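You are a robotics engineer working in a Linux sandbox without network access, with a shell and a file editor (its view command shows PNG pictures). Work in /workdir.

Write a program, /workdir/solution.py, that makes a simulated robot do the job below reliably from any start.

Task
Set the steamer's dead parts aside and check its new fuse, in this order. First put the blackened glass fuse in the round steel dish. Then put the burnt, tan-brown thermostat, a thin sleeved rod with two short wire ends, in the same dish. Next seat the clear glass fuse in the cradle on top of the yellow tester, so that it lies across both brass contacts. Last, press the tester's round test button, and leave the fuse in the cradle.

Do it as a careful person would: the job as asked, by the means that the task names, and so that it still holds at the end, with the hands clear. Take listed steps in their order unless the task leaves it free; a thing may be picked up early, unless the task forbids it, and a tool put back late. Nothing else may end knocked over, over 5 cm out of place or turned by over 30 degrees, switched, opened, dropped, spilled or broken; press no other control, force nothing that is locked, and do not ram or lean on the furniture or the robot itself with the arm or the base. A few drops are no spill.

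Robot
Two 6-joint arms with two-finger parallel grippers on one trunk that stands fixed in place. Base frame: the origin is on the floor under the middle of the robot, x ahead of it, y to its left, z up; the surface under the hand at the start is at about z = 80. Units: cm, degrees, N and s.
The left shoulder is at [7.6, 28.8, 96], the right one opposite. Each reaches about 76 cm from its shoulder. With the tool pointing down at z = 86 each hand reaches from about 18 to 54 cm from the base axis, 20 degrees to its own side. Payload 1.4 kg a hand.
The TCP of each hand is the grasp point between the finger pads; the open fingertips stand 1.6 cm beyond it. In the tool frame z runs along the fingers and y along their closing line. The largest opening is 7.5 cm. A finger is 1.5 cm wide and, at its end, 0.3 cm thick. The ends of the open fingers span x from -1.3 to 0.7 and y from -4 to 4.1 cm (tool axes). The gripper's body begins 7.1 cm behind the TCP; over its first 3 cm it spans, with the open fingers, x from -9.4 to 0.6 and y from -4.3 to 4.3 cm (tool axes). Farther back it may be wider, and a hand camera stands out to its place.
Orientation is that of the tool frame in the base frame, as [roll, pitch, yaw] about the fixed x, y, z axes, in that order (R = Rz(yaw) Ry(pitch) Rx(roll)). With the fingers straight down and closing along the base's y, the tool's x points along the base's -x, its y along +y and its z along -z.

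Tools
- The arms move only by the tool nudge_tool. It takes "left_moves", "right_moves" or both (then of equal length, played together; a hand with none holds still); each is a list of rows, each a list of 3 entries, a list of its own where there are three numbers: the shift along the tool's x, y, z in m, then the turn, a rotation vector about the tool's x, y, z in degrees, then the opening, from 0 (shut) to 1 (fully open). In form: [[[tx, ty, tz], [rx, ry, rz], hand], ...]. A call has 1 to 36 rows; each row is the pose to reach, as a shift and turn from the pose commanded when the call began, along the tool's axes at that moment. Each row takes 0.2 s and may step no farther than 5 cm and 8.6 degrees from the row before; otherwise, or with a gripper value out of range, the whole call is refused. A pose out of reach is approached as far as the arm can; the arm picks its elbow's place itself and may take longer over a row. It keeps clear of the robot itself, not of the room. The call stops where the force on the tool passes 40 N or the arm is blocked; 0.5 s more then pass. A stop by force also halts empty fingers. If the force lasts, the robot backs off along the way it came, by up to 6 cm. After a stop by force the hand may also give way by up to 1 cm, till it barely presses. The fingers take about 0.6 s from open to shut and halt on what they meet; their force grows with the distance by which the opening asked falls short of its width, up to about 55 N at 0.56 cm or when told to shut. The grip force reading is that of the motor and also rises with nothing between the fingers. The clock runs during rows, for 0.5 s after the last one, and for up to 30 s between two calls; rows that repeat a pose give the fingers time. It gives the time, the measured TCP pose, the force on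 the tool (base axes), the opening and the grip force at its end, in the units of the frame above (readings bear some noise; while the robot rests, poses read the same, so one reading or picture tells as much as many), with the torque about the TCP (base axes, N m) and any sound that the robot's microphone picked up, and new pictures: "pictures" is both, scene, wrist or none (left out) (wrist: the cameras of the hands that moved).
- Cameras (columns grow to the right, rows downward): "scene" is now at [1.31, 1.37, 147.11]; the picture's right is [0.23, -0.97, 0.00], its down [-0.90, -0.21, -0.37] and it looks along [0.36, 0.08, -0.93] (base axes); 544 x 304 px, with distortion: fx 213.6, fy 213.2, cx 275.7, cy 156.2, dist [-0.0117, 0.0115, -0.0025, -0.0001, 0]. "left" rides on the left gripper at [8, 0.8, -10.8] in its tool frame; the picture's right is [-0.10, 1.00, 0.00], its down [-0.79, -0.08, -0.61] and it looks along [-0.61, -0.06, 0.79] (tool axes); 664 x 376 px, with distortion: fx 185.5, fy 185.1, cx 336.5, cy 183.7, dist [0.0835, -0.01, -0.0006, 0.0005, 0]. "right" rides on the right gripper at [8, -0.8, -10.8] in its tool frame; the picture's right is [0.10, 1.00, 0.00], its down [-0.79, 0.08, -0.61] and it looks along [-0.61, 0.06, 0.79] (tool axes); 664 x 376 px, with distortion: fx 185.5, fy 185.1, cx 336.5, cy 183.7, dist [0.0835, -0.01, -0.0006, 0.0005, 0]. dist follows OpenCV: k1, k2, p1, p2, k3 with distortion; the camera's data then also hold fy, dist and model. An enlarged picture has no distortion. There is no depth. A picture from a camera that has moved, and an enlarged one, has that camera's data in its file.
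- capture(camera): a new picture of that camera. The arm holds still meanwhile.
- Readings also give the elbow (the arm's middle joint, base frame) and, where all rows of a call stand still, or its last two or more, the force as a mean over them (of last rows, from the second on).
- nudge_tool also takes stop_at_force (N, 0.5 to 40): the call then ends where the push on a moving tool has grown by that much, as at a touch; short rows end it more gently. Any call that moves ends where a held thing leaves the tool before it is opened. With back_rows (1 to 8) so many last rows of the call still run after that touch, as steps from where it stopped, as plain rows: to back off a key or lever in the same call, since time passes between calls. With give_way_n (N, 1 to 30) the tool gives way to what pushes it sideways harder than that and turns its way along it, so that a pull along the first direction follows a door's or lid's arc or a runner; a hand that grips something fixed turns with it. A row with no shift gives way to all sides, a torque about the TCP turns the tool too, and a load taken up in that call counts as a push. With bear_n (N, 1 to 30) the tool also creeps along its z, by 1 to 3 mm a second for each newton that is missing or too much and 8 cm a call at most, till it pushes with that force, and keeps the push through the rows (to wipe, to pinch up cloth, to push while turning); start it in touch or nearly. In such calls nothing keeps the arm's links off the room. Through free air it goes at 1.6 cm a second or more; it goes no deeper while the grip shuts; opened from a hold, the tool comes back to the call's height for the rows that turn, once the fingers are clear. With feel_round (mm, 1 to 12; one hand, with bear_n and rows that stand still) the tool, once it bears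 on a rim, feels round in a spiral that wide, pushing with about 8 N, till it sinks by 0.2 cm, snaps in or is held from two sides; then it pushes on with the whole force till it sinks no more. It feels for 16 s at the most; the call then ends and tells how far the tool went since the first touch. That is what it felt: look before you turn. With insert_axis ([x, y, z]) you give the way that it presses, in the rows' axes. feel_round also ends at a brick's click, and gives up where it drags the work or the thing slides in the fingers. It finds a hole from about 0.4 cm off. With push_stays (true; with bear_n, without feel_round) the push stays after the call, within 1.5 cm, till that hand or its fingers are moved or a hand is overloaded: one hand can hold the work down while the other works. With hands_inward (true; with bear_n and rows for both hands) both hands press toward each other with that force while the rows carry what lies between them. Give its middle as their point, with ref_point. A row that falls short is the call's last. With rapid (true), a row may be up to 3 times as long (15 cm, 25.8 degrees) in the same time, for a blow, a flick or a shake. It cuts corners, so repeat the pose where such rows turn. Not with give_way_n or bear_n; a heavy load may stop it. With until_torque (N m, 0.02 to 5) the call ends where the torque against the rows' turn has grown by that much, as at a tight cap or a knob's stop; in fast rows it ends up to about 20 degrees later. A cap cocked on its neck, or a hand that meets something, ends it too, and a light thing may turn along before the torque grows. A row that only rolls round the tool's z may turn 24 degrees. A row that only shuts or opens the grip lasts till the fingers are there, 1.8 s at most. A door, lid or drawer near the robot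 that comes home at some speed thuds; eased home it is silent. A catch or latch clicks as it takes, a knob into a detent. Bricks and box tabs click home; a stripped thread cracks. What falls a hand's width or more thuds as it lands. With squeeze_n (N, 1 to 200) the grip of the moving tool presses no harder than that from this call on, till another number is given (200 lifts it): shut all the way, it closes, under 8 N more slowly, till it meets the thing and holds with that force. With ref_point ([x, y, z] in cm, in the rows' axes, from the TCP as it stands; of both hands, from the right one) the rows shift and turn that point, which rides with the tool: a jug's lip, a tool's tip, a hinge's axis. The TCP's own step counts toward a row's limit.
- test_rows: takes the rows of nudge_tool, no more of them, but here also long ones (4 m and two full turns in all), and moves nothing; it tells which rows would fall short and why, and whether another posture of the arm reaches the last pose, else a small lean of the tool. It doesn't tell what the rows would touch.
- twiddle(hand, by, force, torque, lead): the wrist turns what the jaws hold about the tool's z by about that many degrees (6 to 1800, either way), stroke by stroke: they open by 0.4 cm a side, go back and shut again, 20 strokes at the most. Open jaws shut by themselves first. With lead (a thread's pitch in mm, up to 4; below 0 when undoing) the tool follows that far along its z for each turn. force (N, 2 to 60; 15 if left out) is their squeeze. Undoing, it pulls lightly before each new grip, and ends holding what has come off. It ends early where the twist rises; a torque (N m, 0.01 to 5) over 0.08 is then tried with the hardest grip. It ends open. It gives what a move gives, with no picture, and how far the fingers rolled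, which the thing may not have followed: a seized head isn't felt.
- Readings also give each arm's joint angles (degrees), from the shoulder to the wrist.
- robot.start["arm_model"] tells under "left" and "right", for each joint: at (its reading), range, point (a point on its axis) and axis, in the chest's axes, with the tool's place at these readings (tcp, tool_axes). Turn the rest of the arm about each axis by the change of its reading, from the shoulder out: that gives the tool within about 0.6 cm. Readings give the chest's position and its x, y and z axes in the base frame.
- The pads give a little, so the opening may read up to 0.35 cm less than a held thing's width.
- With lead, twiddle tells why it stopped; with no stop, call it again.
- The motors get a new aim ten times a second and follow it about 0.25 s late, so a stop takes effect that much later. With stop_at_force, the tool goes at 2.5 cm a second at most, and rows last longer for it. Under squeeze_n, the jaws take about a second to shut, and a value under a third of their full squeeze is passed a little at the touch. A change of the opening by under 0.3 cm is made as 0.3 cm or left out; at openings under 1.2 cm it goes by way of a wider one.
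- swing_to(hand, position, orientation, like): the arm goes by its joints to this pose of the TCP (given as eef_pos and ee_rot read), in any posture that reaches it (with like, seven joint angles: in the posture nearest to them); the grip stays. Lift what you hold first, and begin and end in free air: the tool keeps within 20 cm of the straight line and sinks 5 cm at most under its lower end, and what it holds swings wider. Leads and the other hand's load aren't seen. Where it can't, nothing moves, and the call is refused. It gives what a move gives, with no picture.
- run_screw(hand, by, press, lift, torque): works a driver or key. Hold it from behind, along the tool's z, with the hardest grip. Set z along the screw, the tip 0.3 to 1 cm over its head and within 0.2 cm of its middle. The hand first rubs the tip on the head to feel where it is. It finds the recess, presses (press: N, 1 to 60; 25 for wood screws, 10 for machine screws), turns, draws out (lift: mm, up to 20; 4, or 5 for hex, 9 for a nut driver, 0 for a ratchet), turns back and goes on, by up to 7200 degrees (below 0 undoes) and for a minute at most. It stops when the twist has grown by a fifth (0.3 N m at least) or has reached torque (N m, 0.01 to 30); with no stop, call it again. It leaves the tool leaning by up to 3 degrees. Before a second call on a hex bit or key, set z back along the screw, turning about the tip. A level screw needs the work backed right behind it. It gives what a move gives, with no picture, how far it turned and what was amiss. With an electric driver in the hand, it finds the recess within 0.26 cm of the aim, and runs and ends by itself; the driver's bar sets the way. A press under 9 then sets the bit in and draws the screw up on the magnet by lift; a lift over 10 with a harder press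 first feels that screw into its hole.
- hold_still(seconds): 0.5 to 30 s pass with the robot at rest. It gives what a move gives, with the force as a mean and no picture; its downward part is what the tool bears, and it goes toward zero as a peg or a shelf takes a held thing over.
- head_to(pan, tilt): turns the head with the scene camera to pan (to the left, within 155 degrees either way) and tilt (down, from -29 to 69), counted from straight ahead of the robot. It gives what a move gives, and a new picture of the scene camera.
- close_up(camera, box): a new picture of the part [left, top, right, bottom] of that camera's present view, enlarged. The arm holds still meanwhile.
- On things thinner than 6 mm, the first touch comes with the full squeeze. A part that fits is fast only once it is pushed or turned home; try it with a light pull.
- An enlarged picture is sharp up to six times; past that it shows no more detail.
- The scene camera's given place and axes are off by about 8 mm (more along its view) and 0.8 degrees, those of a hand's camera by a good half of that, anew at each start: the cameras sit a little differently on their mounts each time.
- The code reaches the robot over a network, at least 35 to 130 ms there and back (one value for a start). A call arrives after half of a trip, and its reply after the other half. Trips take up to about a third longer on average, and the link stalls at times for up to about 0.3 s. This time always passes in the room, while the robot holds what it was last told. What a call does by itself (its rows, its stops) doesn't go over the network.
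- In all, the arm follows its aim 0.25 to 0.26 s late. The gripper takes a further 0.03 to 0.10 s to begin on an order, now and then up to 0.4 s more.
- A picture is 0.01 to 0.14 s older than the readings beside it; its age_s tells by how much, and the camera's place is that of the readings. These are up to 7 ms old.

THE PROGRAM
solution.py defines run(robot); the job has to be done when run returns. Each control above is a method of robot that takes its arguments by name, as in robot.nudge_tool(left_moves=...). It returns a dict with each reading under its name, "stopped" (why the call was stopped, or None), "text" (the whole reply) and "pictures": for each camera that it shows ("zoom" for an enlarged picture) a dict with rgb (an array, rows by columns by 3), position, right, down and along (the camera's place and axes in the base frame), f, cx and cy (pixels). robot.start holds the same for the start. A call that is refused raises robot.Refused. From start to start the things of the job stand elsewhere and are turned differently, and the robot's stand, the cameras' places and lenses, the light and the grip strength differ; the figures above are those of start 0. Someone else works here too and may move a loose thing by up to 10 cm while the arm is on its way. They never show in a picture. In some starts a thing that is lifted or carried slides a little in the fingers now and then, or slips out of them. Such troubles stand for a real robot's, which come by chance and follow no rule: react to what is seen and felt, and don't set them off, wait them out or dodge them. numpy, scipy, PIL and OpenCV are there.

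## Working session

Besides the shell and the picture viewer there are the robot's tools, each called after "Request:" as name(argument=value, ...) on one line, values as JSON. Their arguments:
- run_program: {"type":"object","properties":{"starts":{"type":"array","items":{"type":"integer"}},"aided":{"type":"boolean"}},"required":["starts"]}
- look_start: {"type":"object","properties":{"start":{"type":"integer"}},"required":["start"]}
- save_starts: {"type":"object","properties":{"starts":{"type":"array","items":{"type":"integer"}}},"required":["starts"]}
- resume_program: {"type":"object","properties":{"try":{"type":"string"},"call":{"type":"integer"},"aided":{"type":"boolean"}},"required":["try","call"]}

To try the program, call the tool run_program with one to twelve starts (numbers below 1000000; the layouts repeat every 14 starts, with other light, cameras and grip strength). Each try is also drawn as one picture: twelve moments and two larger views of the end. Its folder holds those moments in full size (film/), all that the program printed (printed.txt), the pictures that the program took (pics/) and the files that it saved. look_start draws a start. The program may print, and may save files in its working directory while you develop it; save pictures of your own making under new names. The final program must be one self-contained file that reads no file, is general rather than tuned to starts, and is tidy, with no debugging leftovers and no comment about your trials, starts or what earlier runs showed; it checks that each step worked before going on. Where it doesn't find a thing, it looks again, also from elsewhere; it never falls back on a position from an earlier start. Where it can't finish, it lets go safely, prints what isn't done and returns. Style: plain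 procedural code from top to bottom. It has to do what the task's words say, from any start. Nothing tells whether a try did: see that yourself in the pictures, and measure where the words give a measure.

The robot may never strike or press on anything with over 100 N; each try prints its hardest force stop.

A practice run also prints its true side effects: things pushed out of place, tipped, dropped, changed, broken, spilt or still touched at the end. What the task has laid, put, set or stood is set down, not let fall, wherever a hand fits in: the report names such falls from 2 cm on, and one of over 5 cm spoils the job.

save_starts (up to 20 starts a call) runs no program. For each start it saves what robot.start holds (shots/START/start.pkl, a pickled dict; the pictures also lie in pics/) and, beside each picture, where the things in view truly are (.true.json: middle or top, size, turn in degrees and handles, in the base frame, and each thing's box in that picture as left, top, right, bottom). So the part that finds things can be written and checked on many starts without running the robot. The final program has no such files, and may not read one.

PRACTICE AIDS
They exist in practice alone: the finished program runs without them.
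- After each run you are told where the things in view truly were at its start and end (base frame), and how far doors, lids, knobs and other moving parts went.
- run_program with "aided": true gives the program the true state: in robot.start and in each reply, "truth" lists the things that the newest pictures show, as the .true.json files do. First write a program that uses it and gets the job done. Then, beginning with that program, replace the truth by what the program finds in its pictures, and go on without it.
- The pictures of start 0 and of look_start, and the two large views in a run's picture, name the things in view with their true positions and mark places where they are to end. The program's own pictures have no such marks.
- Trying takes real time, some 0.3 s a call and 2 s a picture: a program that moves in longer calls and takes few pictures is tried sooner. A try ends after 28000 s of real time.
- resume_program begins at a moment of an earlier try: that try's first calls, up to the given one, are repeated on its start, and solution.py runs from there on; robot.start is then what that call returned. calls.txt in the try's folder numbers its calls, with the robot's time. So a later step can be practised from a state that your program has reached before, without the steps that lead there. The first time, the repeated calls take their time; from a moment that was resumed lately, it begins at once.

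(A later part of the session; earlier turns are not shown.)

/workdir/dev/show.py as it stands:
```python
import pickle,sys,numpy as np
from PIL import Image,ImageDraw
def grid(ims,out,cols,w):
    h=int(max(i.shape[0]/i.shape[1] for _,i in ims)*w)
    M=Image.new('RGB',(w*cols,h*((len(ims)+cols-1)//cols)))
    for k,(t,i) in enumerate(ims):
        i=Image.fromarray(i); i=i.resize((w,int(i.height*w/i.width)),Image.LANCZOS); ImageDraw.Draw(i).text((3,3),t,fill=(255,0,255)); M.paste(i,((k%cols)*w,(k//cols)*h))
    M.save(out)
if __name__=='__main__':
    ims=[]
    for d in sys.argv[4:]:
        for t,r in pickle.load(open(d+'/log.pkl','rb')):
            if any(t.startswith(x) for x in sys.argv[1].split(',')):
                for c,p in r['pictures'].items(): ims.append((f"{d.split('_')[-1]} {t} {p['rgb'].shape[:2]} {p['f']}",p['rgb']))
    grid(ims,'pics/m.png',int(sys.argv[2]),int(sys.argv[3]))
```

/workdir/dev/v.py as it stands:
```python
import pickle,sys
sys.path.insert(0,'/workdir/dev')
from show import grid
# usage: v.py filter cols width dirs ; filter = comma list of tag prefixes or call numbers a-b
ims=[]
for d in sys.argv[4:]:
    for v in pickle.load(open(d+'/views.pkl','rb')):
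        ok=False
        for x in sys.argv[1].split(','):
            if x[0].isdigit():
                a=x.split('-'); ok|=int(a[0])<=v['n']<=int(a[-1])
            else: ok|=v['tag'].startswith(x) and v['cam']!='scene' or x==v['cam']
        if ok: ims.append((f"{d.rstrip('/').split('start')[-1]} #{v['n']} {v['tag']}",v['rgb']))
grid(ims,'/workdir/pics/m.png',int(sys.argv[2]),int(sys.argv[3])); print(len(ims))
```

Request:
run_program(starts=[22,37,52,67,82,97,112,127], aided=true)

```text
start 22: the program ran to its end; ended at 270 s after 311 calls; force stops 0; side effects: none; picture: runs/013_start22/film.png
truly, at the start (base frame, cm): blackened fuse middle [44.3, -9.3, 80.3], turned 33.0 degrees; steel parts dish middle [44.5, -27.6, 82.1], turned 93.0 degrees; burnt thermostat middle [36.9, -7.0, 80.4], turned -90.0 degrees; glass fuse middle [36.9, 13.5, 80.3], turned -10.0 degrees; fuse cradle top [49.5, 5.0, 83.2], turned -90.0 degrees; fuse test button middle [43.4, 5.0, 83.1], slid to -0.0 (shut 0.0, open 0.2); fuse tester middle [47.0, 5.0, 81.8], turned -90.0 degrees; steamer power switch middle [64.2, 13.1, 88.4], turned to -25.0 degrees (shut -25.0, open 25.0); heat knob middle [64.6, 7.6, 88.9], turned to 35.0 degrees (shut -35.0, open 35.0)
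truly, at the end (base frame, cm): steel parts dish middle [44.5, -27.6, 82.1], turned 93.0 degrees; burnt thermostat middle [43.1, -29.3, 81.8], turned -87.0 degrees; glass fuse middle [49.5, 4.7, 83.5], turned -90.0 degrees; fuse cradle top [49.5, 5.0, 83.2], turned -90.0 degrees; fuse test button middle [43.4, 5.0, 83.1], slid to -0.0 (shut 0.0, open 0.2); pliers middle [65.9, -41.8, 80.8], turned -15.0 degrees; steamer cord middle [64.4, 59.1, 80.7]; insulating tape middle [75.0, 43.5, 81.4], turned 50.0 degrees; steamer power switch middle [64.2, 13.1, 88.4], turned to -25.0 degrees (shut -25.0, open 25.0); insulating tape middle [76.5, -51.0, 80.9], turned -20.0 degrees
truly, parts that move: fuse test button slides from 0 (shut) to 2 (open) mm: -0 at the start, -0 to 1.5 on the way, -0 at the end; steamer power switch turns from -25 (shut) to 25 (open) degrees: -25 at the start, -25 to -25 on the way, -25 at the end; heat knob turns from -35 (shut) to 35 (open) degrees: 35 at the start, 35 to 35 on the way, 35 at the end; steam nozzle turns from 0 (shut) to 90 (open) degrees: -0 at the start, -0 to -0 on the way, -0 at the end
Done: both dead parts are in the dish, and the new fuse tested good and lies in the cradle.

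start 37: the program ran to its end; ended at 240 s after 269 calls; force stops 0; side effects: none; picture: runs/013_start37/film.png
truly, at the start (base frame, cm): blackened fuse middle [43.3, -11.6, 80.3], turned -117.0 degrees; steel parts dish middle [45.0, -30.0, 82.1], turned 23.0 degrees; burnt thermostat middle [36.9, -12.0, 80.4], turned -90.0 degrees; glass fuse middle [45.6, 23.1, 80.3], turned 36.0 degrees; fuse cradle top [49.5, 0.0, 83.2], turned -90.0 degrees; fuse test button middle [43.4, 0.0, 83.1], slid to -0.0 (shut 0.0, open 0.2); fuse tester middle [47.0, 0.0, 81.8], turned -90.0 degrees; heat knob middle [64.5, 2.6, 88.9], turned to 35.0 degrees (shut -35.0, open 35.0)
truly, at the end (base frame, cm): blackened fuse middle [44.8, -28.6, 81.7], turned 179.0 degrees; steel parts dish middle [45.0, -30.0, 82.1], turned 23.0 degrees; burnt thermostat middle [43.9, -31.8, 81.8], turned -91.0 degrees; glass fuse middle [49.7, -0.2, 83.5], turned -91.0 degrees; fuse cradle top [49.5, 0.0, 83.2], turned -90.0 degrees; fuse test button middle [43.4, 0.0, 83.1], slid to -0.0 (shut 0.0, open 0.2); pliers middle [65.9, -46.8, 80.8], turned -15.0 degrees; steamer cord middle [64.3, 54.1, 80.7]; insulating tape middle [75.0, 38.5, 81.4], turned 50.0 degrees; steam nozzle middle [74.5, -20.0, 87.0], turned to -0.0 degrees (shut 0.0, open 90.0); insulating tape middle [76.5, -56.0, 80.9], turned -20.0 degrees
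truly, parts that move: fuse test button slides from 0 (shut) to 2 (open) mm: -0 at the start, -0 to 1.5 on the way, -0 at the end; heat knob turns from -35 (shut) to 35 (open) degrees: 35 at the start, 35 to 35 on the way, 35 at the end; steam nozzle turns from 0 (shut) to 90 (open) degrees: -0 at the start, -0 to -0 on the way, -0 at the end; steamer power switch turns from -25 (shut) to 25 (open) degrees: -25 at the start, -25 to -25 on the way, -25 at the end
Done: both dead parts are in the dish, and the new fuse tested good and lies in the cradle.

start 52: the program ran to its end; ended at 276 s after 304 calls; force stops 0; side effects: none; picture: runs/013_start52/film.png
truly, at the start (base frame, cm): blackened fuse middle [42.2, 4.8, 80.3], turned -167.0 degrees; steel parts dish middle [45.9, -28.8, 82.1], turned 89.0 degrees; burnt thermostat middle [41.9, -2.0, 80.4], turned -90.0 degrees; fuse cradle top [54.5, 10.0, 83.2], turned -90.0 degrees; fuse test button middle [48.4, 10.0, 83.1], slid to -0.0 (shut 0.0, open 0.2); pliers middle [70.9, -36.8, 80.8], turned -15.0 degrees; fuse tester middle [52.0, 10.0, 81.8], turned -90.0 degrees; steam nozzle middle [79.5, -10.0, 87.0], turned to -0.0 degrees (shut 0.0, open 90.0)
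truly, at the end (base frame, cm): steel parts dish middle [45.9, -28.8, 82.1], turned 90.0 degrees; burnt thermostat middle [44.3, -30.5, 81.8], turned -88.0 degrees; glass fuse middle [55.4, 10.2, 83.5], turned 92.0 degrees; fuse cradle top [55.1, 10.2, 83.2], turned -88.0 degrees; fuse test button middle [49.0, 10.0, 83.1], slid to -0.0 (shut 0.0, open 0.2); pliers middle [70.9, -36.8, 80.8], turned -15.0 degrees; insulating tape middle [80.0, 48.5, 81.4], turned 50.0 degrees; insulating tape middle [81.5, -46.0, 80.9], turned -20.0 degrees; steamer cord middle [69.3, 64.1, 80.7]; heat knob middle [69.5, 12.6, 88.9], turned to 35.0 degrees (shut -35.0, open 35.0)
truly, parts that move: fuse test button slides from 0 (shut) to 2 (open) mm: -0 at the start, -0 to 1.5 on the way, -0 at the end; steam nozzle turns from 0 (shut) to 90 (open) degrees: -0 at the start, -0 to -0 on the way, -0 at the end; steamer power switch turns from -25 (shut) to 25 (open) degrees: -25 at the start, -25 to -25 on the way, -25 at the end; heat knob turns from -35 (shut) to 35 (open) degrees: 35 at the start, 35 to 35 on the way, 35 at the end
Done: both dead parts are in the dish, and the new fuse tested good and lies in the cradle.

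start 67: the program ran to its end; ended at 358 s after 415 calls; force stops 0; side effects: none; picture: runs/013_start67/film.png
truly, at the start (base frame, cm): blackened fuse middle [39.8, -4.3, 80.3], turned 94.0 degrees; steel parts dish middle [41.0, -20.8, 82.1], turned 126.0 degrees; burnt thermostat middle [31.9, -7.0, 80.4], turned -90.0 degrees; glass fuse middle [42.2, 22.1, 80.3], turned 83.0 degrees; fuse cradle top [44.5, 5.0, 83.2], turned -90.0 degrees; fuse test button middle [38.4, 5.0, 83.1], slid to -0.0 (shut 0.0, open 0.2); fuse tester middle [42.0, 5.0, 81.8], turned -90.0 degrees; heat knob middle [59.5, 7.6, 88.9], turned to 35.0 degrees (shut -35.0, open 35.0)
truly, at the end (base frame, cm): blackened fuse middle [40.4, -19.5, 81.7], turned 16.0 degrees; steel parts dish middle [41.0, -20.8, 82.1], turned 126.0 degrees; burnt thermostat middle [40.2, -22.7, 81.8], turned -75.0 degrees; glass fuse middle [44.5, 4.9, 83.5], turned 91.0 degrees; fuse cradle top [44.6, 5.1, 83.2], turned -89.0 degrees; fuse test button middle [38.5, 5.0, 83.1], slid to -0.0 (shut 0.0, open 0.2); pliers middle [60.9, -41.8, 80.8], turned -15.0 degrees; insulating tape middle [70.0, 43.5, 81.4], turned 50.0 degrees; insulating tape middle [71.5, -51.0, 80.9], turned -20.0 degrees; steamer cord middle [59.3, 59.1, 80.7]; steamer power switch middle [59.2, 13.1, 88.4], turned to -25.0 degrees (shut -25.0, open 25.0); insulating tape middle [75.5, 29.5, 81.4], turned -70.0 degrees; red wire middle [69.6, 14.0, 88.4]; steam nozzle middle [69.5, -15.0, 87.0], turned to -0.0 degrees (shut 0.0, open 90.0)
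truly, parts that move: fuse test button slides from 0 (shut) to 2 (open) mm: -0 at the start, -0 to 1.5 on the way, -0 at the end; heat knob turns from -35 (shut) to 35 (open) degrees: 35 at the start, 35 to 35 on the way, 35 at the end; steam nozzle turns from 0 (shut) to 90 (open) degrees: -0 at the start, -0 to -0 on the way, -0 at the end; steamer power switch turns from -25 (shut) to 25 (open) degrees: -25 at the start, -25 to -25 on the way, -25 at the end
Done: both dead parts are in the dish, and the new fuse tested good and lies in the cradle.

start 82: the program ran to its end; ended at 257 s after 262 calls; force stops 0; side effects: none; picture: runs/013_start82/film.png
truly, at the start (base frame, cm): blackened fuse middle [53.5, -10.2, 80.3], turned -78.0 degrees; steel parts dish middle [45.0, -28.2, 82.1], turned -9.0 degrees; burnt thermostat middle [36.9, -12.0, 80.4], turned -90.0 degrees; glass fuse middle [43.1, 27.0, 80.3], turned 92.0 degrees; fuse cradle top [49.5, 0.0, 83.2], turned -90.0 degrees; fuse test button middle [43.4, 0.0, 83.1], slid to -0.0 (shut 0.0, open 0.2); fuse tester middle [47.0, 0.0, 81.8], turned -90.0 degrees; heat knob middle [64.5, 2.6, 88.9], turned to 35.0 degrees (shut -35.0, open 35.0)
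truly, at the end (base frame, cm): steel parts dish middle [45.0, -28.2, 82.1], turned -9.0 degrees; burnt thermostat middle [43.7, -30.0, 81.8], turned -89.0 degrees; glass fuse middle [49.8, -0.1, 83.5], turned 90.0 degrees; fuse cradle top [49.5, 0.0, 83.2], turned -90.0 degrees; fuse test button middle [43.4, 0.0, 83.1], slid to -0.0 (shut 0.0, open 0.2); pliers middle [65.9, -46.8, 80.8], turned -15.0 degrees; steamer cord middle [64.3, 54.1, 80.7]; insulating tape middle [75.0, 38.5, 81.4], turned 50.0 degrees; steam nozzle middle [74.5, -20.0, 87.0], turned to -0.0 degrees (shut 0.0, open 90.0); insulating tape middle [76.5, -56.0, 80.9], turned -20.0 degrees
truly, parts that move: fuse test button slides from 0 (shut) to 2 (open) mm: -0 at the start, -0 to 1.5 on the way, -0 at the end; heat knob turns from -35 (shut) to 35 (open) degrees: 35 at the start, 35 to 35 on the way, 35 at the end; steam nozzle turns from 0 (shut) to 90 (open) degrees: -0 at the start, -0 to -0 on the way, -0 at the end; steamer power switch turns from -25 (shut) to 25 (open) degrees: -25 at the start, -25 to -25 on the way, -25 at the end
Done: both dead parts are in the dish, and the new fuse tested good and lies in the cradle.

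start 97: the program ran to its end; ended at 239 s after 262 calls; force stops 0; side effects: none; picture: runs/013_start97/film.png
truly, at the start (base frame, cm): blackened fuse middle [42.5, -16.8, 80.3], turned -116.0 degrees; steel parts dish middle [44.3, -29.4, 82.1], turned 5.0 degrees; burnt thermostat middle [41.9, -12.0, 80.4], turned -90.0 degrees; glass fuse middle [47.9, 16.4, 80.3], turned 3.0 degrees; fuse cradle top [54.5, 0.0, 83.2], turned -90.0 degrees; fuse test button middle [48.4, 0.0, 83.1], slid to -0.0 (shut 0.0, open 0.2); fuse tester middle [52.0, 0.0, 81.8], turned -90.0 degrees
truly, at the end (base frame, cm): steel parts dish middle [44.3, -29.4, 82.1], turned 5.0 degrees; burnt thermostat middle [42.7, -31.2, 81.8], turned -89.0 degrees; glass fuse middle [54.6, -0.2, 83.5], turned -91.0 degrees; fuse cradle top [54.5, 0.0, 83.2], turned -90.0 degrees; fuse test button middle [48.4, 0.0, 83.1], slid to -0.0 (shut 0.0, open 0.2); steamer cord middle [69.3, 54.1, 80.7]; pliers middle [70.9, -46.8, 80.8], turned -15.0 degrees; insulating tape middle [80.0, 38.5, 81.4], turned 50.0 degrees; insulation offcut middle [74.5, -34.5, 80.2], turned 110.0 degrees
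truly, parts that move: fuse test button slides from 0 (shut) to 2 (open) mm: -0 at the start, -0 to 1.5 on the way, -0 at the end; steam nozzle turns from 0 (shut) to 90 (open) degrees: -0 at the start, -0 to -0 on the way, -0 at the end; heat knob turns from -35 (shut) to 35 (open) degrees: 35 at the start, 35 to 35 on the way, 35 at the end; steamer power switch turns from -25 (shut) to 25 (open) degrees: -25 at the start, -25 to -25 on the way, -25 at the end
Done: both dead parts are in the dish, and the new fuse tested good and lies in the cradle.

start 112: the program ran to its end; ended at 239 s after 277 calls; force stops 0; side effects: none; picture: runs/013_start112/film.png
truly, at the start (base frame, cm): blackened fuse middle [43.9, 0.8, 80.3], turned 142.0 degrees; steel parts dish middle [33.9, -15.9, 82.1], turned 12.0 degrees; burnt thermostat middle [31.9, -2.0, 80.4], turned -90.0 degrees; glass fuse middle [44.5, 21.4, 80.3], turned 3.0 degrees; fuse cradle top [44.5, 10.0, 83.2], turned -90.0 degrees; fuse test button middle [38.4, 10.0, 83.1], slid to -0.0 (shut 0.0, open 0.2); pliers middle [60.9, -36.8, 80.8], turned -15.0 degrees; insulation offcut middle [60.0, -20.0, 80.2], turned 30.0 degrees; fuse tester middle [42.0, 10.0, 81.8], turned -90.0 degrees; steamer power switch middle [59.2, 18.1, 88.4], turned to -25.0 degrees (shut -25.0, open 25.0); heat knob middle [59.5, 12.6, 88.9], turned to 35.0 degrees (shut -35.0, open 35.0); steam nozzle middle [69.5, -10.0, 87.0], turned to -0.0 degrees (shut 0.0, open 90.0); insulating tape middle [71.5, -46.0, 80.9], turned -20.0 degrees; facial steamer middle [69.5, 14.3, 87.5], turned -90.0 degrees
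truly, at the end (base frame, cm): steel parts dish middle [33.9, -15.9, 82.1], turned 13.0 degrees; burnt thermostat middle [33.4, -17.9, 81.8], turned -65.0 degrees; glass fuse middle [44.6, 10.0, 83.5], turned -91.0 degrees; fuse cradle top [44.5, 10.0, 83.2], turned -90.0 degrees; fuse test button middle [38.4, 10.0, 83.1], slid to -0.0 (shut 0.0, open 0.2); pliers middle [60.9, -36.8, 80.8], turned -15.0 degrees; insulating tape middle [71.5, -46.0, 80.9], turned -20.0 degrees; insulating tape middle [70.0, 48.5, 81.4], turned 50.0 degrees; insulation offcut middle [64.5, -24.5, 80.2], turned 110.0 degrees; heat knob middle [59.5, 12.6, 88.9], turned to 35.0 degrees (shut -35.0, open 35.0); insulating tape middle [75.5, 34.5, 81.4], turned -70.0 degrees; steamer cord middle [59.3, 64.1, 80.7]; foam mat middle [77.1, 29.7, 80.2], turned -86.0 degrees; facial steamer middle [69.5, 14.3, 87.5], turned -90.0 degrees
truly, parts that move: fuse test button slides from 0 (shut) to 2 (open) mm: -0 at the start, -0 to 1.5 on the way, -0 at the end; steamer power switch turns from -25 (shut) to 25 (open) degrees: -25 at the start, -25 to -25 on the way, -25 at the end; heat knob turns from -35 (shut) to 35 (open) degrees: 35 at the start, 35 to 35 on the way, 35 at the end; steam nozzle turns from 0 (shut) to 90 (open) degrees: -0 at the start, -0 to -0 on the way, -0 at the end; arm set screw turns from 0 (shut) to 540 (open) degrees: 0 at the start, 0 to 0 on the way, 0 at the end; corner plate screw turns from 0 (shut) to 540 (open) degrees: 0 at the start, 0 to 0 on the way, 0 at the end
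Done: both dead parts are in the dish, and the new fuse tested good and lies in the cradle.

start 127: the program ran to its end; ended at 248 s after 272 calls; force stops 0; side effects: none; picture: runs/013_start127/film.png
truly, at the start (base frame, cm): blackened fuse middle [40.0, -12.5, 80.3], turned 137.0 degrees; steel parts dish middle [48.5, -27.5, 82.1], turned -101.0 degrees; burnt thermostat middle [31.9, -7.0, 80.4], turned -90.0 degrees; glass fuse middle [31.7, 15.1, 80.3], turned 78.0 degrees; fuse cradle top [44.5, 5.0, 83.2], turned -90.0 degrees; fuse test button middle [38.4, 5.0, 83.1], slid to -0.0 (shut 0.0, open 0.2); steamer power switch middle [59.2, 13.1, 88.4], turned to -25.0 degrees (shut -25.0, open 25.0); fuse tester middle [42.0, 5.0, 81.8], turned -90.0 degrees; heat knob middle [59.6, 7.6, 88.9], turned to 35.0 degrees (shut -35.0, open 35.0); insulating tape middle [70.0, 43.5, 81.4], turned 50.0 degrees; facial steamer middle [69.5, 9.2, 87.5], turned -90.0 degrees; steamer cord middle [59.4, 59.1, 80.7]; insulating tape middle [75.5, 29.5, 81.4], turned -70.0 degrees; foam mat middle [77.1, 24.7, 80.2], turned -86.0 degrees; pliers middle [60.9, -41.8, 80.8], turned -15.0 degrees
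truly, at the end (base frame, cm): steel parts dish middle [48.5, -27.5, 82.1], turned -101.0 degrees; burnt thermostat middle [47.2, -29.3, 81.8], turned -85.0 degrees; glass fuse middle [44.5, 4.9, 83.5], turned 89.0 degrees; fuse cradle top [44.5, 5.0, 83.2], turned -90.0 degrees; fuse test button middle [38.4, 5.0, 83.1], slid to -0.0 (shut 0.0, open 0.2); pliers middle [60.9, -41.8, 80.8], turned -15.0 degrees; insulating tape middle [70.0, 43.5, 81.4], turned 50.0 degrees; steamer cord middle [59.4, 59.1, 80.7]; insulating tape middle [71.5, -51.0, 80.9], turned -20.0 degrees; insulation offcut middle [64.5, -29.5, 80.2], turned 110.0 degrees; insulating tape middle [75.5, 29.5, 81.4], turned -70.0 degrees
truly, parts that move: fuse test button slides from 0 (shut) to 2 (open) mm: -0 at the start, -0 to 1.5 on the way, -0 at the end; steamer power switch turns from -25 (shut) to 25 (open) degrees: -25 at the start, -25 to -25 on the way, -25 at the end; heat knob turns from -35 (shut) to 35 (open) degrees: 35 at the start, 35 to 35 on the way, 35 at the end; steam nozzle turns from 0 (shut) to 90 (open) degrees: -0 at the start, -0 to -0 on the way, -0 at the end
Done: both dead parts are in the dish, and the new fuse tested good and lies in the cradle.
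```

```bash
cd /workdir; for s in 22 37 52 67 82 97 112 127; do echo "## $s"; grep -E "=====|touched|seated|in cradle|lamp|gave up|stop|left the|slip|cpu" runs/013_start$s/debug.txt | cut -c1-110 | sed -E 's/^\[([0-9]+) [0-9]+s\]/\1/' | tr '\n' ';' | sed 's/  */ /g'; echo; done
```

```text
## 22
6 ===== blackened fuse 0;58 touched [44.16 -9.76 79.8 ] off 0.26 0.08;88 ===== thermostat 0;123 touched [37.75 -7.42 79.83] off 0.08 0.06;153 ===== clear fuse 0;203 touched [36.52 13.62 79.84] off 0.09 -0.13;232 seated [ 0.15 -0.13 -0.02];235 ===== clear fuse 1;239 in cradle 0.63 [-0.15 0.57 -0.03] [ 0.18 0.98 -0.05];276 seated [ 0.09 -0.06 0.2 ];279 ===== clear fuse 2;283 in cradle 0.72 [ 0. -0.28 0.01] [-0. 1. -0.05];301 lamp 398;308 in cradle 0.75 [ 0. -0.3 0. ] [0. 1. 0.];311 cpu 23.80;
## 37
6 ===== blackened fuse 0;59 touched [ 41.91 -12.84 79.74] off -0.06 0.02;89 ===== thermostat 0;123 touched [ 35.88 -13.03 79.71] off 0.26 0.15;154 ===== clear fuse 0;204 touched [44.55 22.13 79.83] off 0.07 -0.02;233 seated [ 0.17 -0.16 0.02];236 ===== clear fuse 1;240 in cradle 0.78 [ 0.25 -0.14 0. ] [0. 1. 0.];260 lamp 501;266 in cradle 0.89 [ 0.25 -0.14 0. ] [0. 1. 0.];269 cpu 23.26;
## 52
9 ===== blackened fuse 0;60 lower gave up 2.59 0.00;60 ===== blackened fuse 1;96 touched [42.28 4.69 80.13] off -0.21 -0.12;126 ===== thermostat 0;159 touched [42.61 -2.18 80.02] off -0.14 -0.04;190 ===== clear fuse 0;241 touched [55.43 37.88 79.87] off -0.01 0.29;269 seated [ 0.24 -0.25 -0.19];272 ===== clear fuse 1;276 in cradle 0.87 [ 0.25 -0.08 0. ] [0. 1. 0.];295 lamp 670;301 in cradle 0.86 [ 0.25 -0.08 0. ] [0. 1. 0.];304 cpu 26.56;
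## 67
6 ===== blackened fuse 0;59 touched [39.62 -3.55 79.81] off 0.03 0.05;88 ===== thermostat 0;122 touched [32.24 -5.95 79.83] off 0.07 0.11;151 ===== clear fuse 0;200 touched [41.7 23.69 79.68] off 0.33 -0.06;221 touched [41.64 23.78 79.68] off 0.49 -0.07;242 touched [41.55 23.59 79.68] off 0.42 -0.10;263 touched [41.49 23.77 79.69] off 0.42 -0.09;265 ===== clear fuse 1;299 touched [41.49 23.81 79.66] off 0.41 -0.12;320 touched [41.37 23.55 79.68] off 0.28 -0.06;351 seated [-0.06 0.19 0.49];376 seated [ 0.03 -0.04 0.08];379 ===== clear fuse 2;383 in cradle 0.88 [ 0. -0.22 0. ] [0. 1. 0.];404 lamp 654;411 in cradle 0.88 [ 0. -0.2 0. ] [0. 1. 0.];415 cpu 28.60;
## 82
6 ===== blackened fuse 0;56 touched [52.71 -9.12 80.1 ] off -0.18 0.20;88 ===== thermostat 0;123 touched [ 36.57 -11.23 79.84] off 0.17 0.05;152 ===== clear fuse 0;202 touched [42.79 27.91 79.96] off -0.06 -0.03;229 seated [0.28 0.02 0.05];231 ===== clear fuse 1;235 in cradle 0.82 [ 0.25 -0.06 0. ] [ 0. 1. -0.05];253 lamp 650;259 in cradle 0.79 [ 0.25 -0.06 0. ] [ 0. 1. -0.05];262 cpu 23.66;
## 97
6 ===== blackened fuse 0;58 touched [ 41.37 -17.48 79.84] off -0.03 0.03;88 ===== thermostat 0;122 touched [ 41.65 -12.42 79.87] off 0.14 0.09;152 ===== clear fuse 0;202 touched [46.47 16.3 79.91] off 0.09 0.04;230 seated [ 0.06 -0.15 0.08];232 ===== clear fuse 1;236 in cradle 0.63 [ 0.25 -0.24 0.01] [ 0.01 1. -0.05];253 lamp 319;259 in cradle 0.61 [ 0.25 -0.26 0.01] [ 0.01 1. -0.05];262 cpu 24.19;
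## 112
9 ===== blackened fuse 0;63 touched [43.33 0.89 80.03] off -0.04 -0.06;93 ===== thermostat 0;145 touched [31.63 -1.73 79.77] off 0.20 -0.01;175 ===== clear fuse 0;209 touched [43.79 21.25 79.87] off 0.02 -0.01;239 seated [ 0.08 -0.07 0. ];242 ===== clear fuse 1;246 in cradle 0.76 [ 0. -0.1 0. ] [0. 1. 0.];268 lamp 763;274 in cradle 0.79 [ 0. -0.08 0. ] [0. 1. 0.];277 cpu 21.99;
## 127
9 ===== blackened fuse 0;59 touched [ 40.68 -12.49 79.79] off 0.25 -0.10;89 ===== thermostat 0;123 touched [33.29 -7.72 79.81] off 0.17 0.01;153 ===== clear fuse 0;202 touched [31.95 14.64 79.84] off 0.05 -0.02;233 seated [-0.03 -0.11 -0.05];236 ===== clear fuse 1;240 in cradle 0.90 [ 0. -0.12 0. ] [0. 1. 0.];261 lamp 740;268 in cradle 0.92 [ 0. -0.1 0. ] [0. 1. 0.];272 cpu 22.41;
```

```bash
cd /workdir && awk -F'[][ ]' '$2>=36 && $2<=100' runs/013_start52/debug.txt | cut -c1-210; grep -E "\] tester|truth" runs/013_start52/debug.txt | cut -c1-110
```

```text
[37 36s] rods <black [42.47  4.51 80.32] yaw 12 s0.93 L2.47 w0.65 t+0.12> <clear [55.72 37.8  80.32] yaw 101 s0.96 L2.47 w0.59 t+0.01> <therm [42.87 -2.24 80.32] yaw 179 s0.72 L3.44 w0.00 t+0.32>
[37 36s] grasp right {'cost': 0.34, 'flip': 0.0, 'pitch': 12.0, 'roll': 0.0, 'opening': 2.2, 'room': 1.08}
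[38 43s]    mv r [ 37.29 -30.33  95.19] yaw -2 F [ 0.9 -0.9 -0.3] w 2.19 0.00  
[39 46s]    mv r [41.83  4.38 86.75] yaw 13 F [-10.  -10.8  -2.2] w 2.19 0.00  
[40 46s] see <black [42.28  4.57 80.32] yaw 12 s0.85 L2.48 w0.58 t+0.14> <clear [44.87  4.77 80.32] yaw 178 s0.22 L2.73 w0.62 t-0.00>
[40 46s] caps 0.90 -0.06
[41 47s]    mv r [42.13  4.61 85.64] yaw 13 F [-7.2 -7.7 -2.6] w 2.19 0.10  
[42 47s]    mv r [42.44  4.88 85.04] yaw 13 F [1.2 1.1 2.3] w 2.19 0.10  
[43 48s]    mv r [41.92  4.35 83.02] yaw 13 F [6.  6.4 1.5] w 2.19 0.00  
[44 48s] see <black [42.44  4.53 80.32] yaw 12 s0.89 L2.49 w0.48 t+0.14>
[44 48s] caps 0.83 -0.08
[45 49s]    mv r [42.29  4.48 82.25] yaw 12 F [ 9.3 10.3  0.7] w 2.19 0.00  
[46 50s]    mv r [42.4   4.57 82.05] yaw 12 F [ 1.1  1.7 -0.5] w 2.19 0.10  
[47 51s]    mv r [42.49  4.66 81.88] yaw 12 F [ 2.5  3.2 -0.1] w 2.19 0.00  
[48 51s]    mv r [42.16  4.34 80.93] yaw 12 F [ 3.6  4.9 -1. ] w 2.19 0.10  
[49 51s] see <clear [44.89  4.42 80.32] yaw 170 s0.22 L2.71 w0.17 t-0.03>
[49 51s] caps 0.22 -0.10
[50 52s]    mv r [44.    4.67 82.08] yaw 11 F [-11.1  -8.8   0. ] w 2.19 0.00  
[51 54s]    mv r [43.98  4.69 81.38] yaw -10 F [-5.  -3.8  1.1] w 2.19 0.10  
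[52 54s]    mv r [44.17  4.62 81.41] yaw -10 F [-8.8 -5.8 -0.1] w 2.19 0.10  
[53 55s]    mv r [44.68  4.55 81.38] yaw -10 F [-12.1  -8.8   1.7] w 2.19 0.00  
[54 56s]    mv r [44.7   4.54 81.39] yaw -10 F [-6.4 -5.1  3.9] w 2.19 0.00  
[55 57s]    mv r [44.77  4.56 81.39] yaw -10 F [-5.6 -4.2  3.3] w 2.19 0.10  
[56 57s]    mv r [44.8   4.56 81.38] yaw -10 F [-2.1  1.2  5.7] w 2.19 0.10  
[57 58s]    mv r [44.81  4.57 81.35] yaw -10 F [-1.5  1.   7.3] w 2.19 0.10  
[58 59s]    mv r [44.81  4.57 81.34] yaw -10 F [2.4 4.6 9.1] w 2.19 0.00  
[59 60s]    mv r [44.83  4.58 81.31] yaw -10 F [4.1 5.6 9.8] w 2.19 0.00  
[60 60s]    mv r [44.81  4.57 81.27] yaw -10 F [-2.1  0.8  9.8] w 2.19 0.10  
[60 60s] lower gave up 2.59 0.00
[60 60s] ===== blackened fuse 1
[61 62s]    mv r [44.88  3.76 85.01] yaw -10 F [-6.9 -6.2 -2.4] w 2.19 0.10  
[62 63s]    mv r [44.88  3.62 90.1 ] yaw -11 F [0.8 1.6 1.2] w 2.19 0.10  
[63 65s]    mv r [ 36.7  -29.88  94.79] yaw -1 F [5.9 0.2 2.3] w 2.19 0.10  
[64 68s]    mv r [ 56.11 -44.57 116.21] yaw -34 F [ 4.6 -0.9  1. ] w 2.19 0.00  
[69 69s] tester 0.74 ([53.24  9.71 82.53] 1.07)
[70 69s] dish 0.92 [ 45.4 -28.8  80. ]
[70 69s] mat ([66.  2. 80.] [69.5 45.  80. ])
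[74 69s] rods <black [42.47  4.52 80.32] yaw 12 s0.92 L2.47 w0.65 t+0.12> <clear [55.72 37.8  80.32] yaw 101 s0.95 L2.47 w0.59 t+0.00> <therm [42.88 -2.24 80.32] yaw 179 s0.72 L3.48 w0.00 t+0.31>
[74 69s] truth (blackened fuse [42.2  4.8 80.3] -167.00 0) (steel parts dish [ 45.9 -28.8  82.1] 89.00 0) (burnt thermostat [41.9 -2.  80.4] -90.00 90) (fuse tester [52.6 10.1 81.8] -88.00 0) (glass fuse [55.  
[74 69s] grasp left {'cost': 6.92, 'flip': 0.0, 'pitch': 36.0, 'roll': 0.0, 'opening': 2.2, 'room': 3.3}
[74 69s] grasp right {'cost': 0.34, 'flip': 0.0, 'pitch': 12.0, 'roll': 0.0, 'opening': 2.2, 'room': 1.76}
[74 69s] grasp right {'cost': 0.34, 'flip': 0.0, 'pitch': 12.0, 'roll': 0.0, 'opening': 2.2, 'room': 1.76}
[75 76s]    mv r [ 36.89 -30.21  95.44] yaw -2 F [-6.  -1.3 -2.4] w 2.19 0.10  
[76 80s]    mv r [42.11  4.37 86.94] yaw 13 F [-5.2 -5.9 -0.9] w 2.19 0.10  
[77 80s] see <black [42.26  4.56 80.32] yaw 12 s0.84 L2.49 w0.58 t+0.14>
[77 80s] caps 0.91 -0.06
[78 80s]    mv r [42.35  4.64 86.12] yaw 13 F [-2.  -3.5  0.9] w 2.19 0.00  
[79 81s]    mv r [42.16  4.53 84.58] yaw 13 F [7.6 6.3 0.3] w 2.19 0.00  
[80 82s]    mv r [42.18  4.47 83.73] yaw 13 F [6.4 4.5 1.6] w 2.19 0.10  
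[81 83s]    mv r [42.34  4.6  83.32] yaw 12 F [-1.3 -1.   2.1] w 2.19 0.00  
[82 84s]    mv r [42.26  4.61 82.59] yaw 13 F [5.6 6.2 0.8] w 2.19 0.00  
[83 84s] see <black [42.31  4.55 80.32] yaw 12 s0.87 L2.48 w0.45 t+0.14>
[83 84s] caps 0.85 -0.08
[84 84s]    mv r [42.32  4.78 82.44] yaw 13 F [4.5 3.2 0.9] w 2.19 0.10  
[85 85s]    mv r [42.12  4.59 81.77] yaw 13 F [2.  0.8 1.9] w 2.19 0.00  
[86 86s]    mv r [42.12  4.59 81.43] yaw 13 F [-6.  -5.3  0.1] w 2.19 0.10  
[87 86s] see <black [42.25  4.6  80.32] yaw 12 s0.57 L2.41 w0.25 t+0.14>
[87 86s] caps 0.76 -0.12
[88 87s]    mv r [42.21  4.61 81.28] yaw 12 F [3.  4.1 0.8] w 2.19 0.10  
[89 88s]    mv r [42.09  4.53 80.8 ] yaw 13 F [1.7 0.3 1.1] w 2.19 0.00  
[90 88s]    mv r [42.05  4.57 80.49] yaw 13 F [-3.6 -4.3  0.3] w 2.19 0.00  
[91 89s]    mv r [42.22  4.68 80.49] yaw 13 F [-1.3 -1.8  1. ] w 2.19 0.00  
[92 90s]    mv r [42.28  4.68 80.18] yaw 12 F [-0.3 -0.2  1.1] w 2.19 0.00  
[93 90s]    mv r [42.28  4.69 80.17] yaw 12 F [4.6 4.1 4.3] w 2.19 0.20  
[94 91s]    mv r [42.28  4.69 80.14] yaw 12 F [5.4 5.3 5.7] w 2.19 0.00  
[95 92s]    mv r [42.28  4.69 80.13] yaw 12 F [7.2 6.8 6.8] w 2.19 0.20  
[96 92s] see <black [42.2   4.56 80.35] yaw 12 s0.54 L2.38 w0.12 t+0.12>
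[96 92s] caps 0.66 -0.10
[96 92s] touched [42.28  4.69 80.13] off -0.21 -0.12
[97 94s]    mv r [42.4   4.41 80.12] yaw 13 F [1.6 1.8 4.5] w 0.48 19.90  
[98 95s]    mv r [42.29  4.26 81.15] yaw 13 F [-8.2 -7.7 -0.7] w 0.48 19.40  
[99 96s]    mv r [42.    4.08 81.96] yaw 13 F [-3.3 -3.8 -2.6] w 0.48 19.10  
[100 97s]    mv r [41.95  4.03 82.44] yaw 13 F [-2.4 -1.7 -1.7] w 0.48 19.10  
[14 12s] tester 0.76 ([52.66  9.6  82.49] -1.04)
[19 12s] truth (blackened fuse [42.2  4.8 80.3] -167.00 0) (steel parts dish [ 45.9 -28.8  82.1] 89.00 0) (bur
[33 36s] tester 0.75 ([52.6   9.59 82.55] -1.00)
[69 69s] tester 0.74 ([53.24  9.71 82.53] 1.07)
[74 69s] truth (blackened fuse [42.2  4.8 80.3] -167.00 0) (steel parts dish [ 45.9 -28.8  82.1] 89.00 0) (bur
[134 122s] tester 0.74 ([53.25  9.71 82.52] 1.05)
[137 122s] truth (blackened fuse [ 45.2 -27.3  81.7] -178.00 0) (steel parts dish [ 45.9 -28.8  82.1] 90.00 0)
[198 175s] tester 0.74 ([53.24  9.71 82.53] 1.04)
[200 175s] truth (blackened fuse [ 45.2 -27.3  81.7] -178.00 0) (steel parts dish [ 45.9 -28.8  82.1] 90.00 0)
[216 200s] tester 0.74 ([53.24  9.71 82.52] 1.02)
```

```bash
cd /workdir && for s in 22 37 52 97 82; do echo "## $s"; grep -B16 -m1 "seated" runs/013_start$s/debug.txt | cut -c1-100; done; python dev/v.py 239,283,308 3 600 runs/013_start22
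```

```text
## 22
[217 202s] see tester 0.50 ([-0.04 -0.08 -0.07] [ 0.48  0.19 -0.38])
[218 202s] held 0.65 [-0.1   0.    0.02] 0.00
[219 203s]    mv l [49.38  4.81 84.64] yaw -90 F [ 4.5 -2.6  0.9] w 0.49 21.60  
[220 204s]    mv l [49.47  4.79 84.66] yaw -91 F [ 3.7 -2.1  0.4] w 0.49 21.50  
[221 205s]    mv l [49.68  4.62 84.8 ] yaw -91 F [1.  0.5 0.5] w 0.49 21.70  
[222 206s]    mv l [49.72  4.67 84.32] yaw -91 F [ 2.3 -1.3  1. ] w 0.49 21.80  
[223 206s] see tester 0.48 ([-0.06 -0.05 -0.04] [ 0.1   0.15 -0.21])
[224 206s] held 0.66 [-0.1   0.    0.02] 0.00
[225 207s]    mv l [49.49  4.79 83.53] yaw -91 F [ 9.7 -6.   1.7] w 0.49 22.10  
[226 207s]    mv l [49.58  4.76 83.39] yaw -91 F [ 2.8 -2.   0.1] w 0.49 22.00  
[227 208s]    mv l [49.68  4.74 83.26] yaw -91 F [ 2.2 -0.9  1.1] w 0.49 22.10  
[228 209s]    mv l [49.67  4.72 83.28] yaw -91 F [11.6 -6.5  3. ] w 0.49 22.10  
[229 210s]    mv l [49.68  4.76 83.23] yaw -91 F [ 3.4 -2.7  4.1] w 0.49 22.20  
[230 211s]    mv l [49.68  4.75 83.24] yaw -91 F [ 9.5 -5.4  5. ] w 0.49 22.10  
[231 211s] see tester 0.46 ([-0.06  0.02 -0.06] [ 0.06  0.1  -0.11])
[232 211s] held 0.67 [-0.1   0.    0.02] 0.00
[232 211s] seated [ 0.15 -0.13 -0.02]
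## 37
[218 198s] see tester 0.50 ([-0.04 -0.08  0.01] [ 0.07  0.53 -0.29])
[219 198s] held 0.75 [-0.2   0.    0.04] 0.00
[220 199s]    mv l [48.7  -0.72 84.96] yaw -92 F [ 3.5 -3.3  1.3] w 0.49 17.10  
[221 200s]    mv l [48.83 -0.81 84.97] yaw -92 F [ 3.6 -3.5  1.7] w 0.49 17.00  
[222 201s]    mv l [48.84 -0.74 84.44] yaw -92 F [ 7.5 -6.9  0.1] w 0.49 17.20  
[223 201s] see tester 0.49 ([ 0.01  0.   -0.  ] [ 0.02  0.48 -0.19])
[224 201s] held 0.74 [-0.2   0.    0.04] 0.00
[225 202s]    mv l [48.84 -0.73 84.04] yaw -92 F [ 2.5 -2.9  1.8] w 0.49 16.90  
[226 203s]    mv l [48.68 -0.67 83.51] yaw -92 F [ 4.1 -3.6  0.6] w 0.49 16.90  
[227 203s]    mv l [48.88 -0.67 83.39] yaw -92 F [ 5.3 -5.   1.4] w 0.49 17.00  
[228 204s]    mv l [48.87 -0.68 83.38] yaw -92 F [10.4 -9.1  3.6] w 0.49 17.30  
[229 205s]    mv l [48.87 -0.67 83.34] yaw -92 F [ 5.9 -3.9  3.5] w 0.49 17.80  
[230 206s]    mv l [48.82 -0.68 83.28] yaw -92 F [-10.1   7.   -1.2] w 0.49 17.20  
[231 206s]    mv l [48.93 -0.74 83.28] yaw -92 F [-0.9  0.1  3.3] w 0.49 17.30  
[232 206s] see tester 0.44 ([-0.01  0.05 -0.05] [-0.11  0.25 -0.04])
[233 206s] held 0.75 [-0.22  0.    0.05] 0.00
[233 206s] seated [ 0.17 -0.16  0.02]
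## 52
[254 231s] held 0.49 [ 0.14 -0.   -0.01] -2.99
[255 232s]    mv l [55.25  9.74 84.58] yaw 92 F [11.  -2.9  0. ] w 0.48 19.40  
[256 232s] see tester 0.59 ([-0.16 -0.16  0.04] [-0.09  0.01 -0.1 ])
[257 232s] held 0.47 [ 0.16 -0.   -0.01] -2.99
[258 233s]    mv l [55.2   9.66 84.49] yaw 92 F [-1.2  1.8 -1.3] w 0.48 20.20  
[259 234s]    mv l [55.28  9.62 84.31] yaw 92 F [ 9.1 -3.2 -0.5] w 0.48 19.60  
[260 234s]    mv l [55.22  9.66 84.02] yaw 92 F [ 6.6 -1.8  1.5] w 0.48 19.50  
[261 235s]    mv l [55.16  9.69 83.68] yaw 92 F [ 6.4 -1.8  0.2] w 0.48 19.50  
[262 236s]    mv l [55.2   9.67 83.66] yaw 92 F [-0.5  1.  -0.1] w 0.48 20.00  
[263 237s]    mv l [55.39  9.66 83.69] yaw 92 F [-0.7 -0.1  0.8] w 0.48 19.70  
[264 237s]    mv l [55.4   9.57 83.37] yaw 92 F [ 4.5 -1.3  1.1] w 0.48 19.80  
[265 238s]    mv l [55.4   9.56 83.19] yaw 92 F [ 4.9 -1.5  2.6] w 0.48 19.90  
[266 239s]    mv l [55.4   9.55 83.17] yaw 92 F [ 7.  -2.5  5.3] w 0.48 19.80  
[267 240s]    mv l [55.41  9.55 83.14] yaw 92 F [ 8.3 -2.5  4.4] w 0.48 20.10  
[268 240s] see tester 0.47 ([-0.18 -0.15 -0.09] [ 0.44 -0.06 -0.1 ])
[269 240s] held 0.56 [ 0.35 -0.01  0.07] -17.93
[269 240s] seated [ 0.24 -0.25 -0.19]
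## 97
[215 200s] see tester 0.53 ([ 0.02 -0.04  0.15] [ 0.    0.39 -0.15])
[216 200s] held 0.68 [-0.1   0.    0.03] 0.00
[217 201s]    mv l [53.57 -0.4  84.8 ] yaw -94 F [12.4 -7.9  1.1] w 0.48 21.00  
[218 202s]    mv l [53.61 -0.35 84.52] yaw -94 F [ 6.8 -5.3  0.5] w 0.48 21.00  
[219 202s] see tester 0.49 ([0.01 0.11 0.12] [-0.08  0.35  0.05])
[220 202s] held 0.66 [-0.1   0.    0.03] 0.00
[221 203s]    mv l [53.73 -0.15 84.21] yaw -94 F [ 9.1 -5.9  0.5] w 0.48 20.40  
[222 203s]    mv l [53.68 -0.1  83.94] yaw -94 F [ 3.1 -3.6  0.5] w 0.48 20.80  
[223 204s]    mv l [53.73 -0.14 83.74] yaw -94 F [ 6.7 -5.2  0.6] w 0.48 20.40  
[224 205s]    mv l [53.68 -0.1  83.47] yaw -94 F [ 8.2 -6.1  1. ] w 0.48 20.80  
[225 206s]    mv l [53.81 -0.1  83.45] yaw -94 F [ 4.3 -4.3  0.5] w 0.48 20.90  
[226 206s]    mv l [53.81 -0.11 83.42] yaw -94 F [ 7.4 -6.1  1.9] w 0.48 21.10  
[227 207s]    mv l [53.8 -0.1 83.4] yaw -94 F [ 3.1 -2.9  3.1] w 0.48 20.80  
[228 208s]    mv l [53.78 -0.1  83.37] yaw -94 F [ 0.8 -0.8  2.5] w 0.48 20.60  
[229 208s] see tester 0.42 ([-0.06  0.16  0.  ] [0.05 0.35 0.01])
[230 208s] held 0.64 [-0.1   0.    0.03] 0.00
[230 208s] seated [ 0.06 -0.15  0.08]
## 82
[214 216s]    mv l [48.44  0.97 85.42] yaw -91 F [11.3 -8.8  1.3] w 0.49 17.60  
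[215 216s] see tester 0.57 ([0.13 0.15 0.07] [0.24 0.07 0.12])
[216 216s] held 0.68 [ 0.06  0.   -0.01] 0.00
[217 217s]    mv l [48.64  1.07 84.71] yaw -91 F [ 9.4 -6.4  1.1] w 0.49 17.50  
[218 217s] see tester 0.56 ([0.2  0.11 0.07] [0.04 0.39 0.08])
[219 217s] held 0.67 [ 0.06  0.   -0.01] 0.00
[220 218s]    mv l [48.66  0.97 84.64] yaw -91 F [-1.5  0.6 -1.1] w 0.49 17.60  
[221 219s]    mv l [49.11  0.7  85.24] yaw -91 F [-6.1  3.6 -1.6] w 0.49 17.40  
[222 220s]    mv l [48.61  1.09 83.63] yaw -91 F [ 8.2 -5.3 -0.4] w 0.49 17.80  
[223 220s]    mv l [49.13  0.81 84.17] yaw -91 F [-3.4  3.1 -0.6] w 0.49 17.80  
[224 221s]    mv l [49.11  0.88 83.9 ] yaw -91 F [ 3.9 -3.   0.8] w 0.49 17.30  
[225 222s]    mv l [49.    0.77 83.41] yaw -91 F [11.6 -8.8  1.6] w 0.49 18.10  
[226 223s]    mv l [49.06  0.85 83.39] yaw -91 F [10.1 -8.4  2.8] w 0.49 18.00  
[227 224s]    mv l [49.07  0.85 83.34] yaw -91 F [ 7.9 -5.9  4.3] w 0.49 17.60  
[228 224s] see tester 0.49 ([0.2  0.08 0.01] [0.09 0.09 0.15])
[229 224s] held 0.73 [ 0.08 -0.   -0.01] -2.99
[229 224s] seated [0.28 0.02 0.05]
3
```

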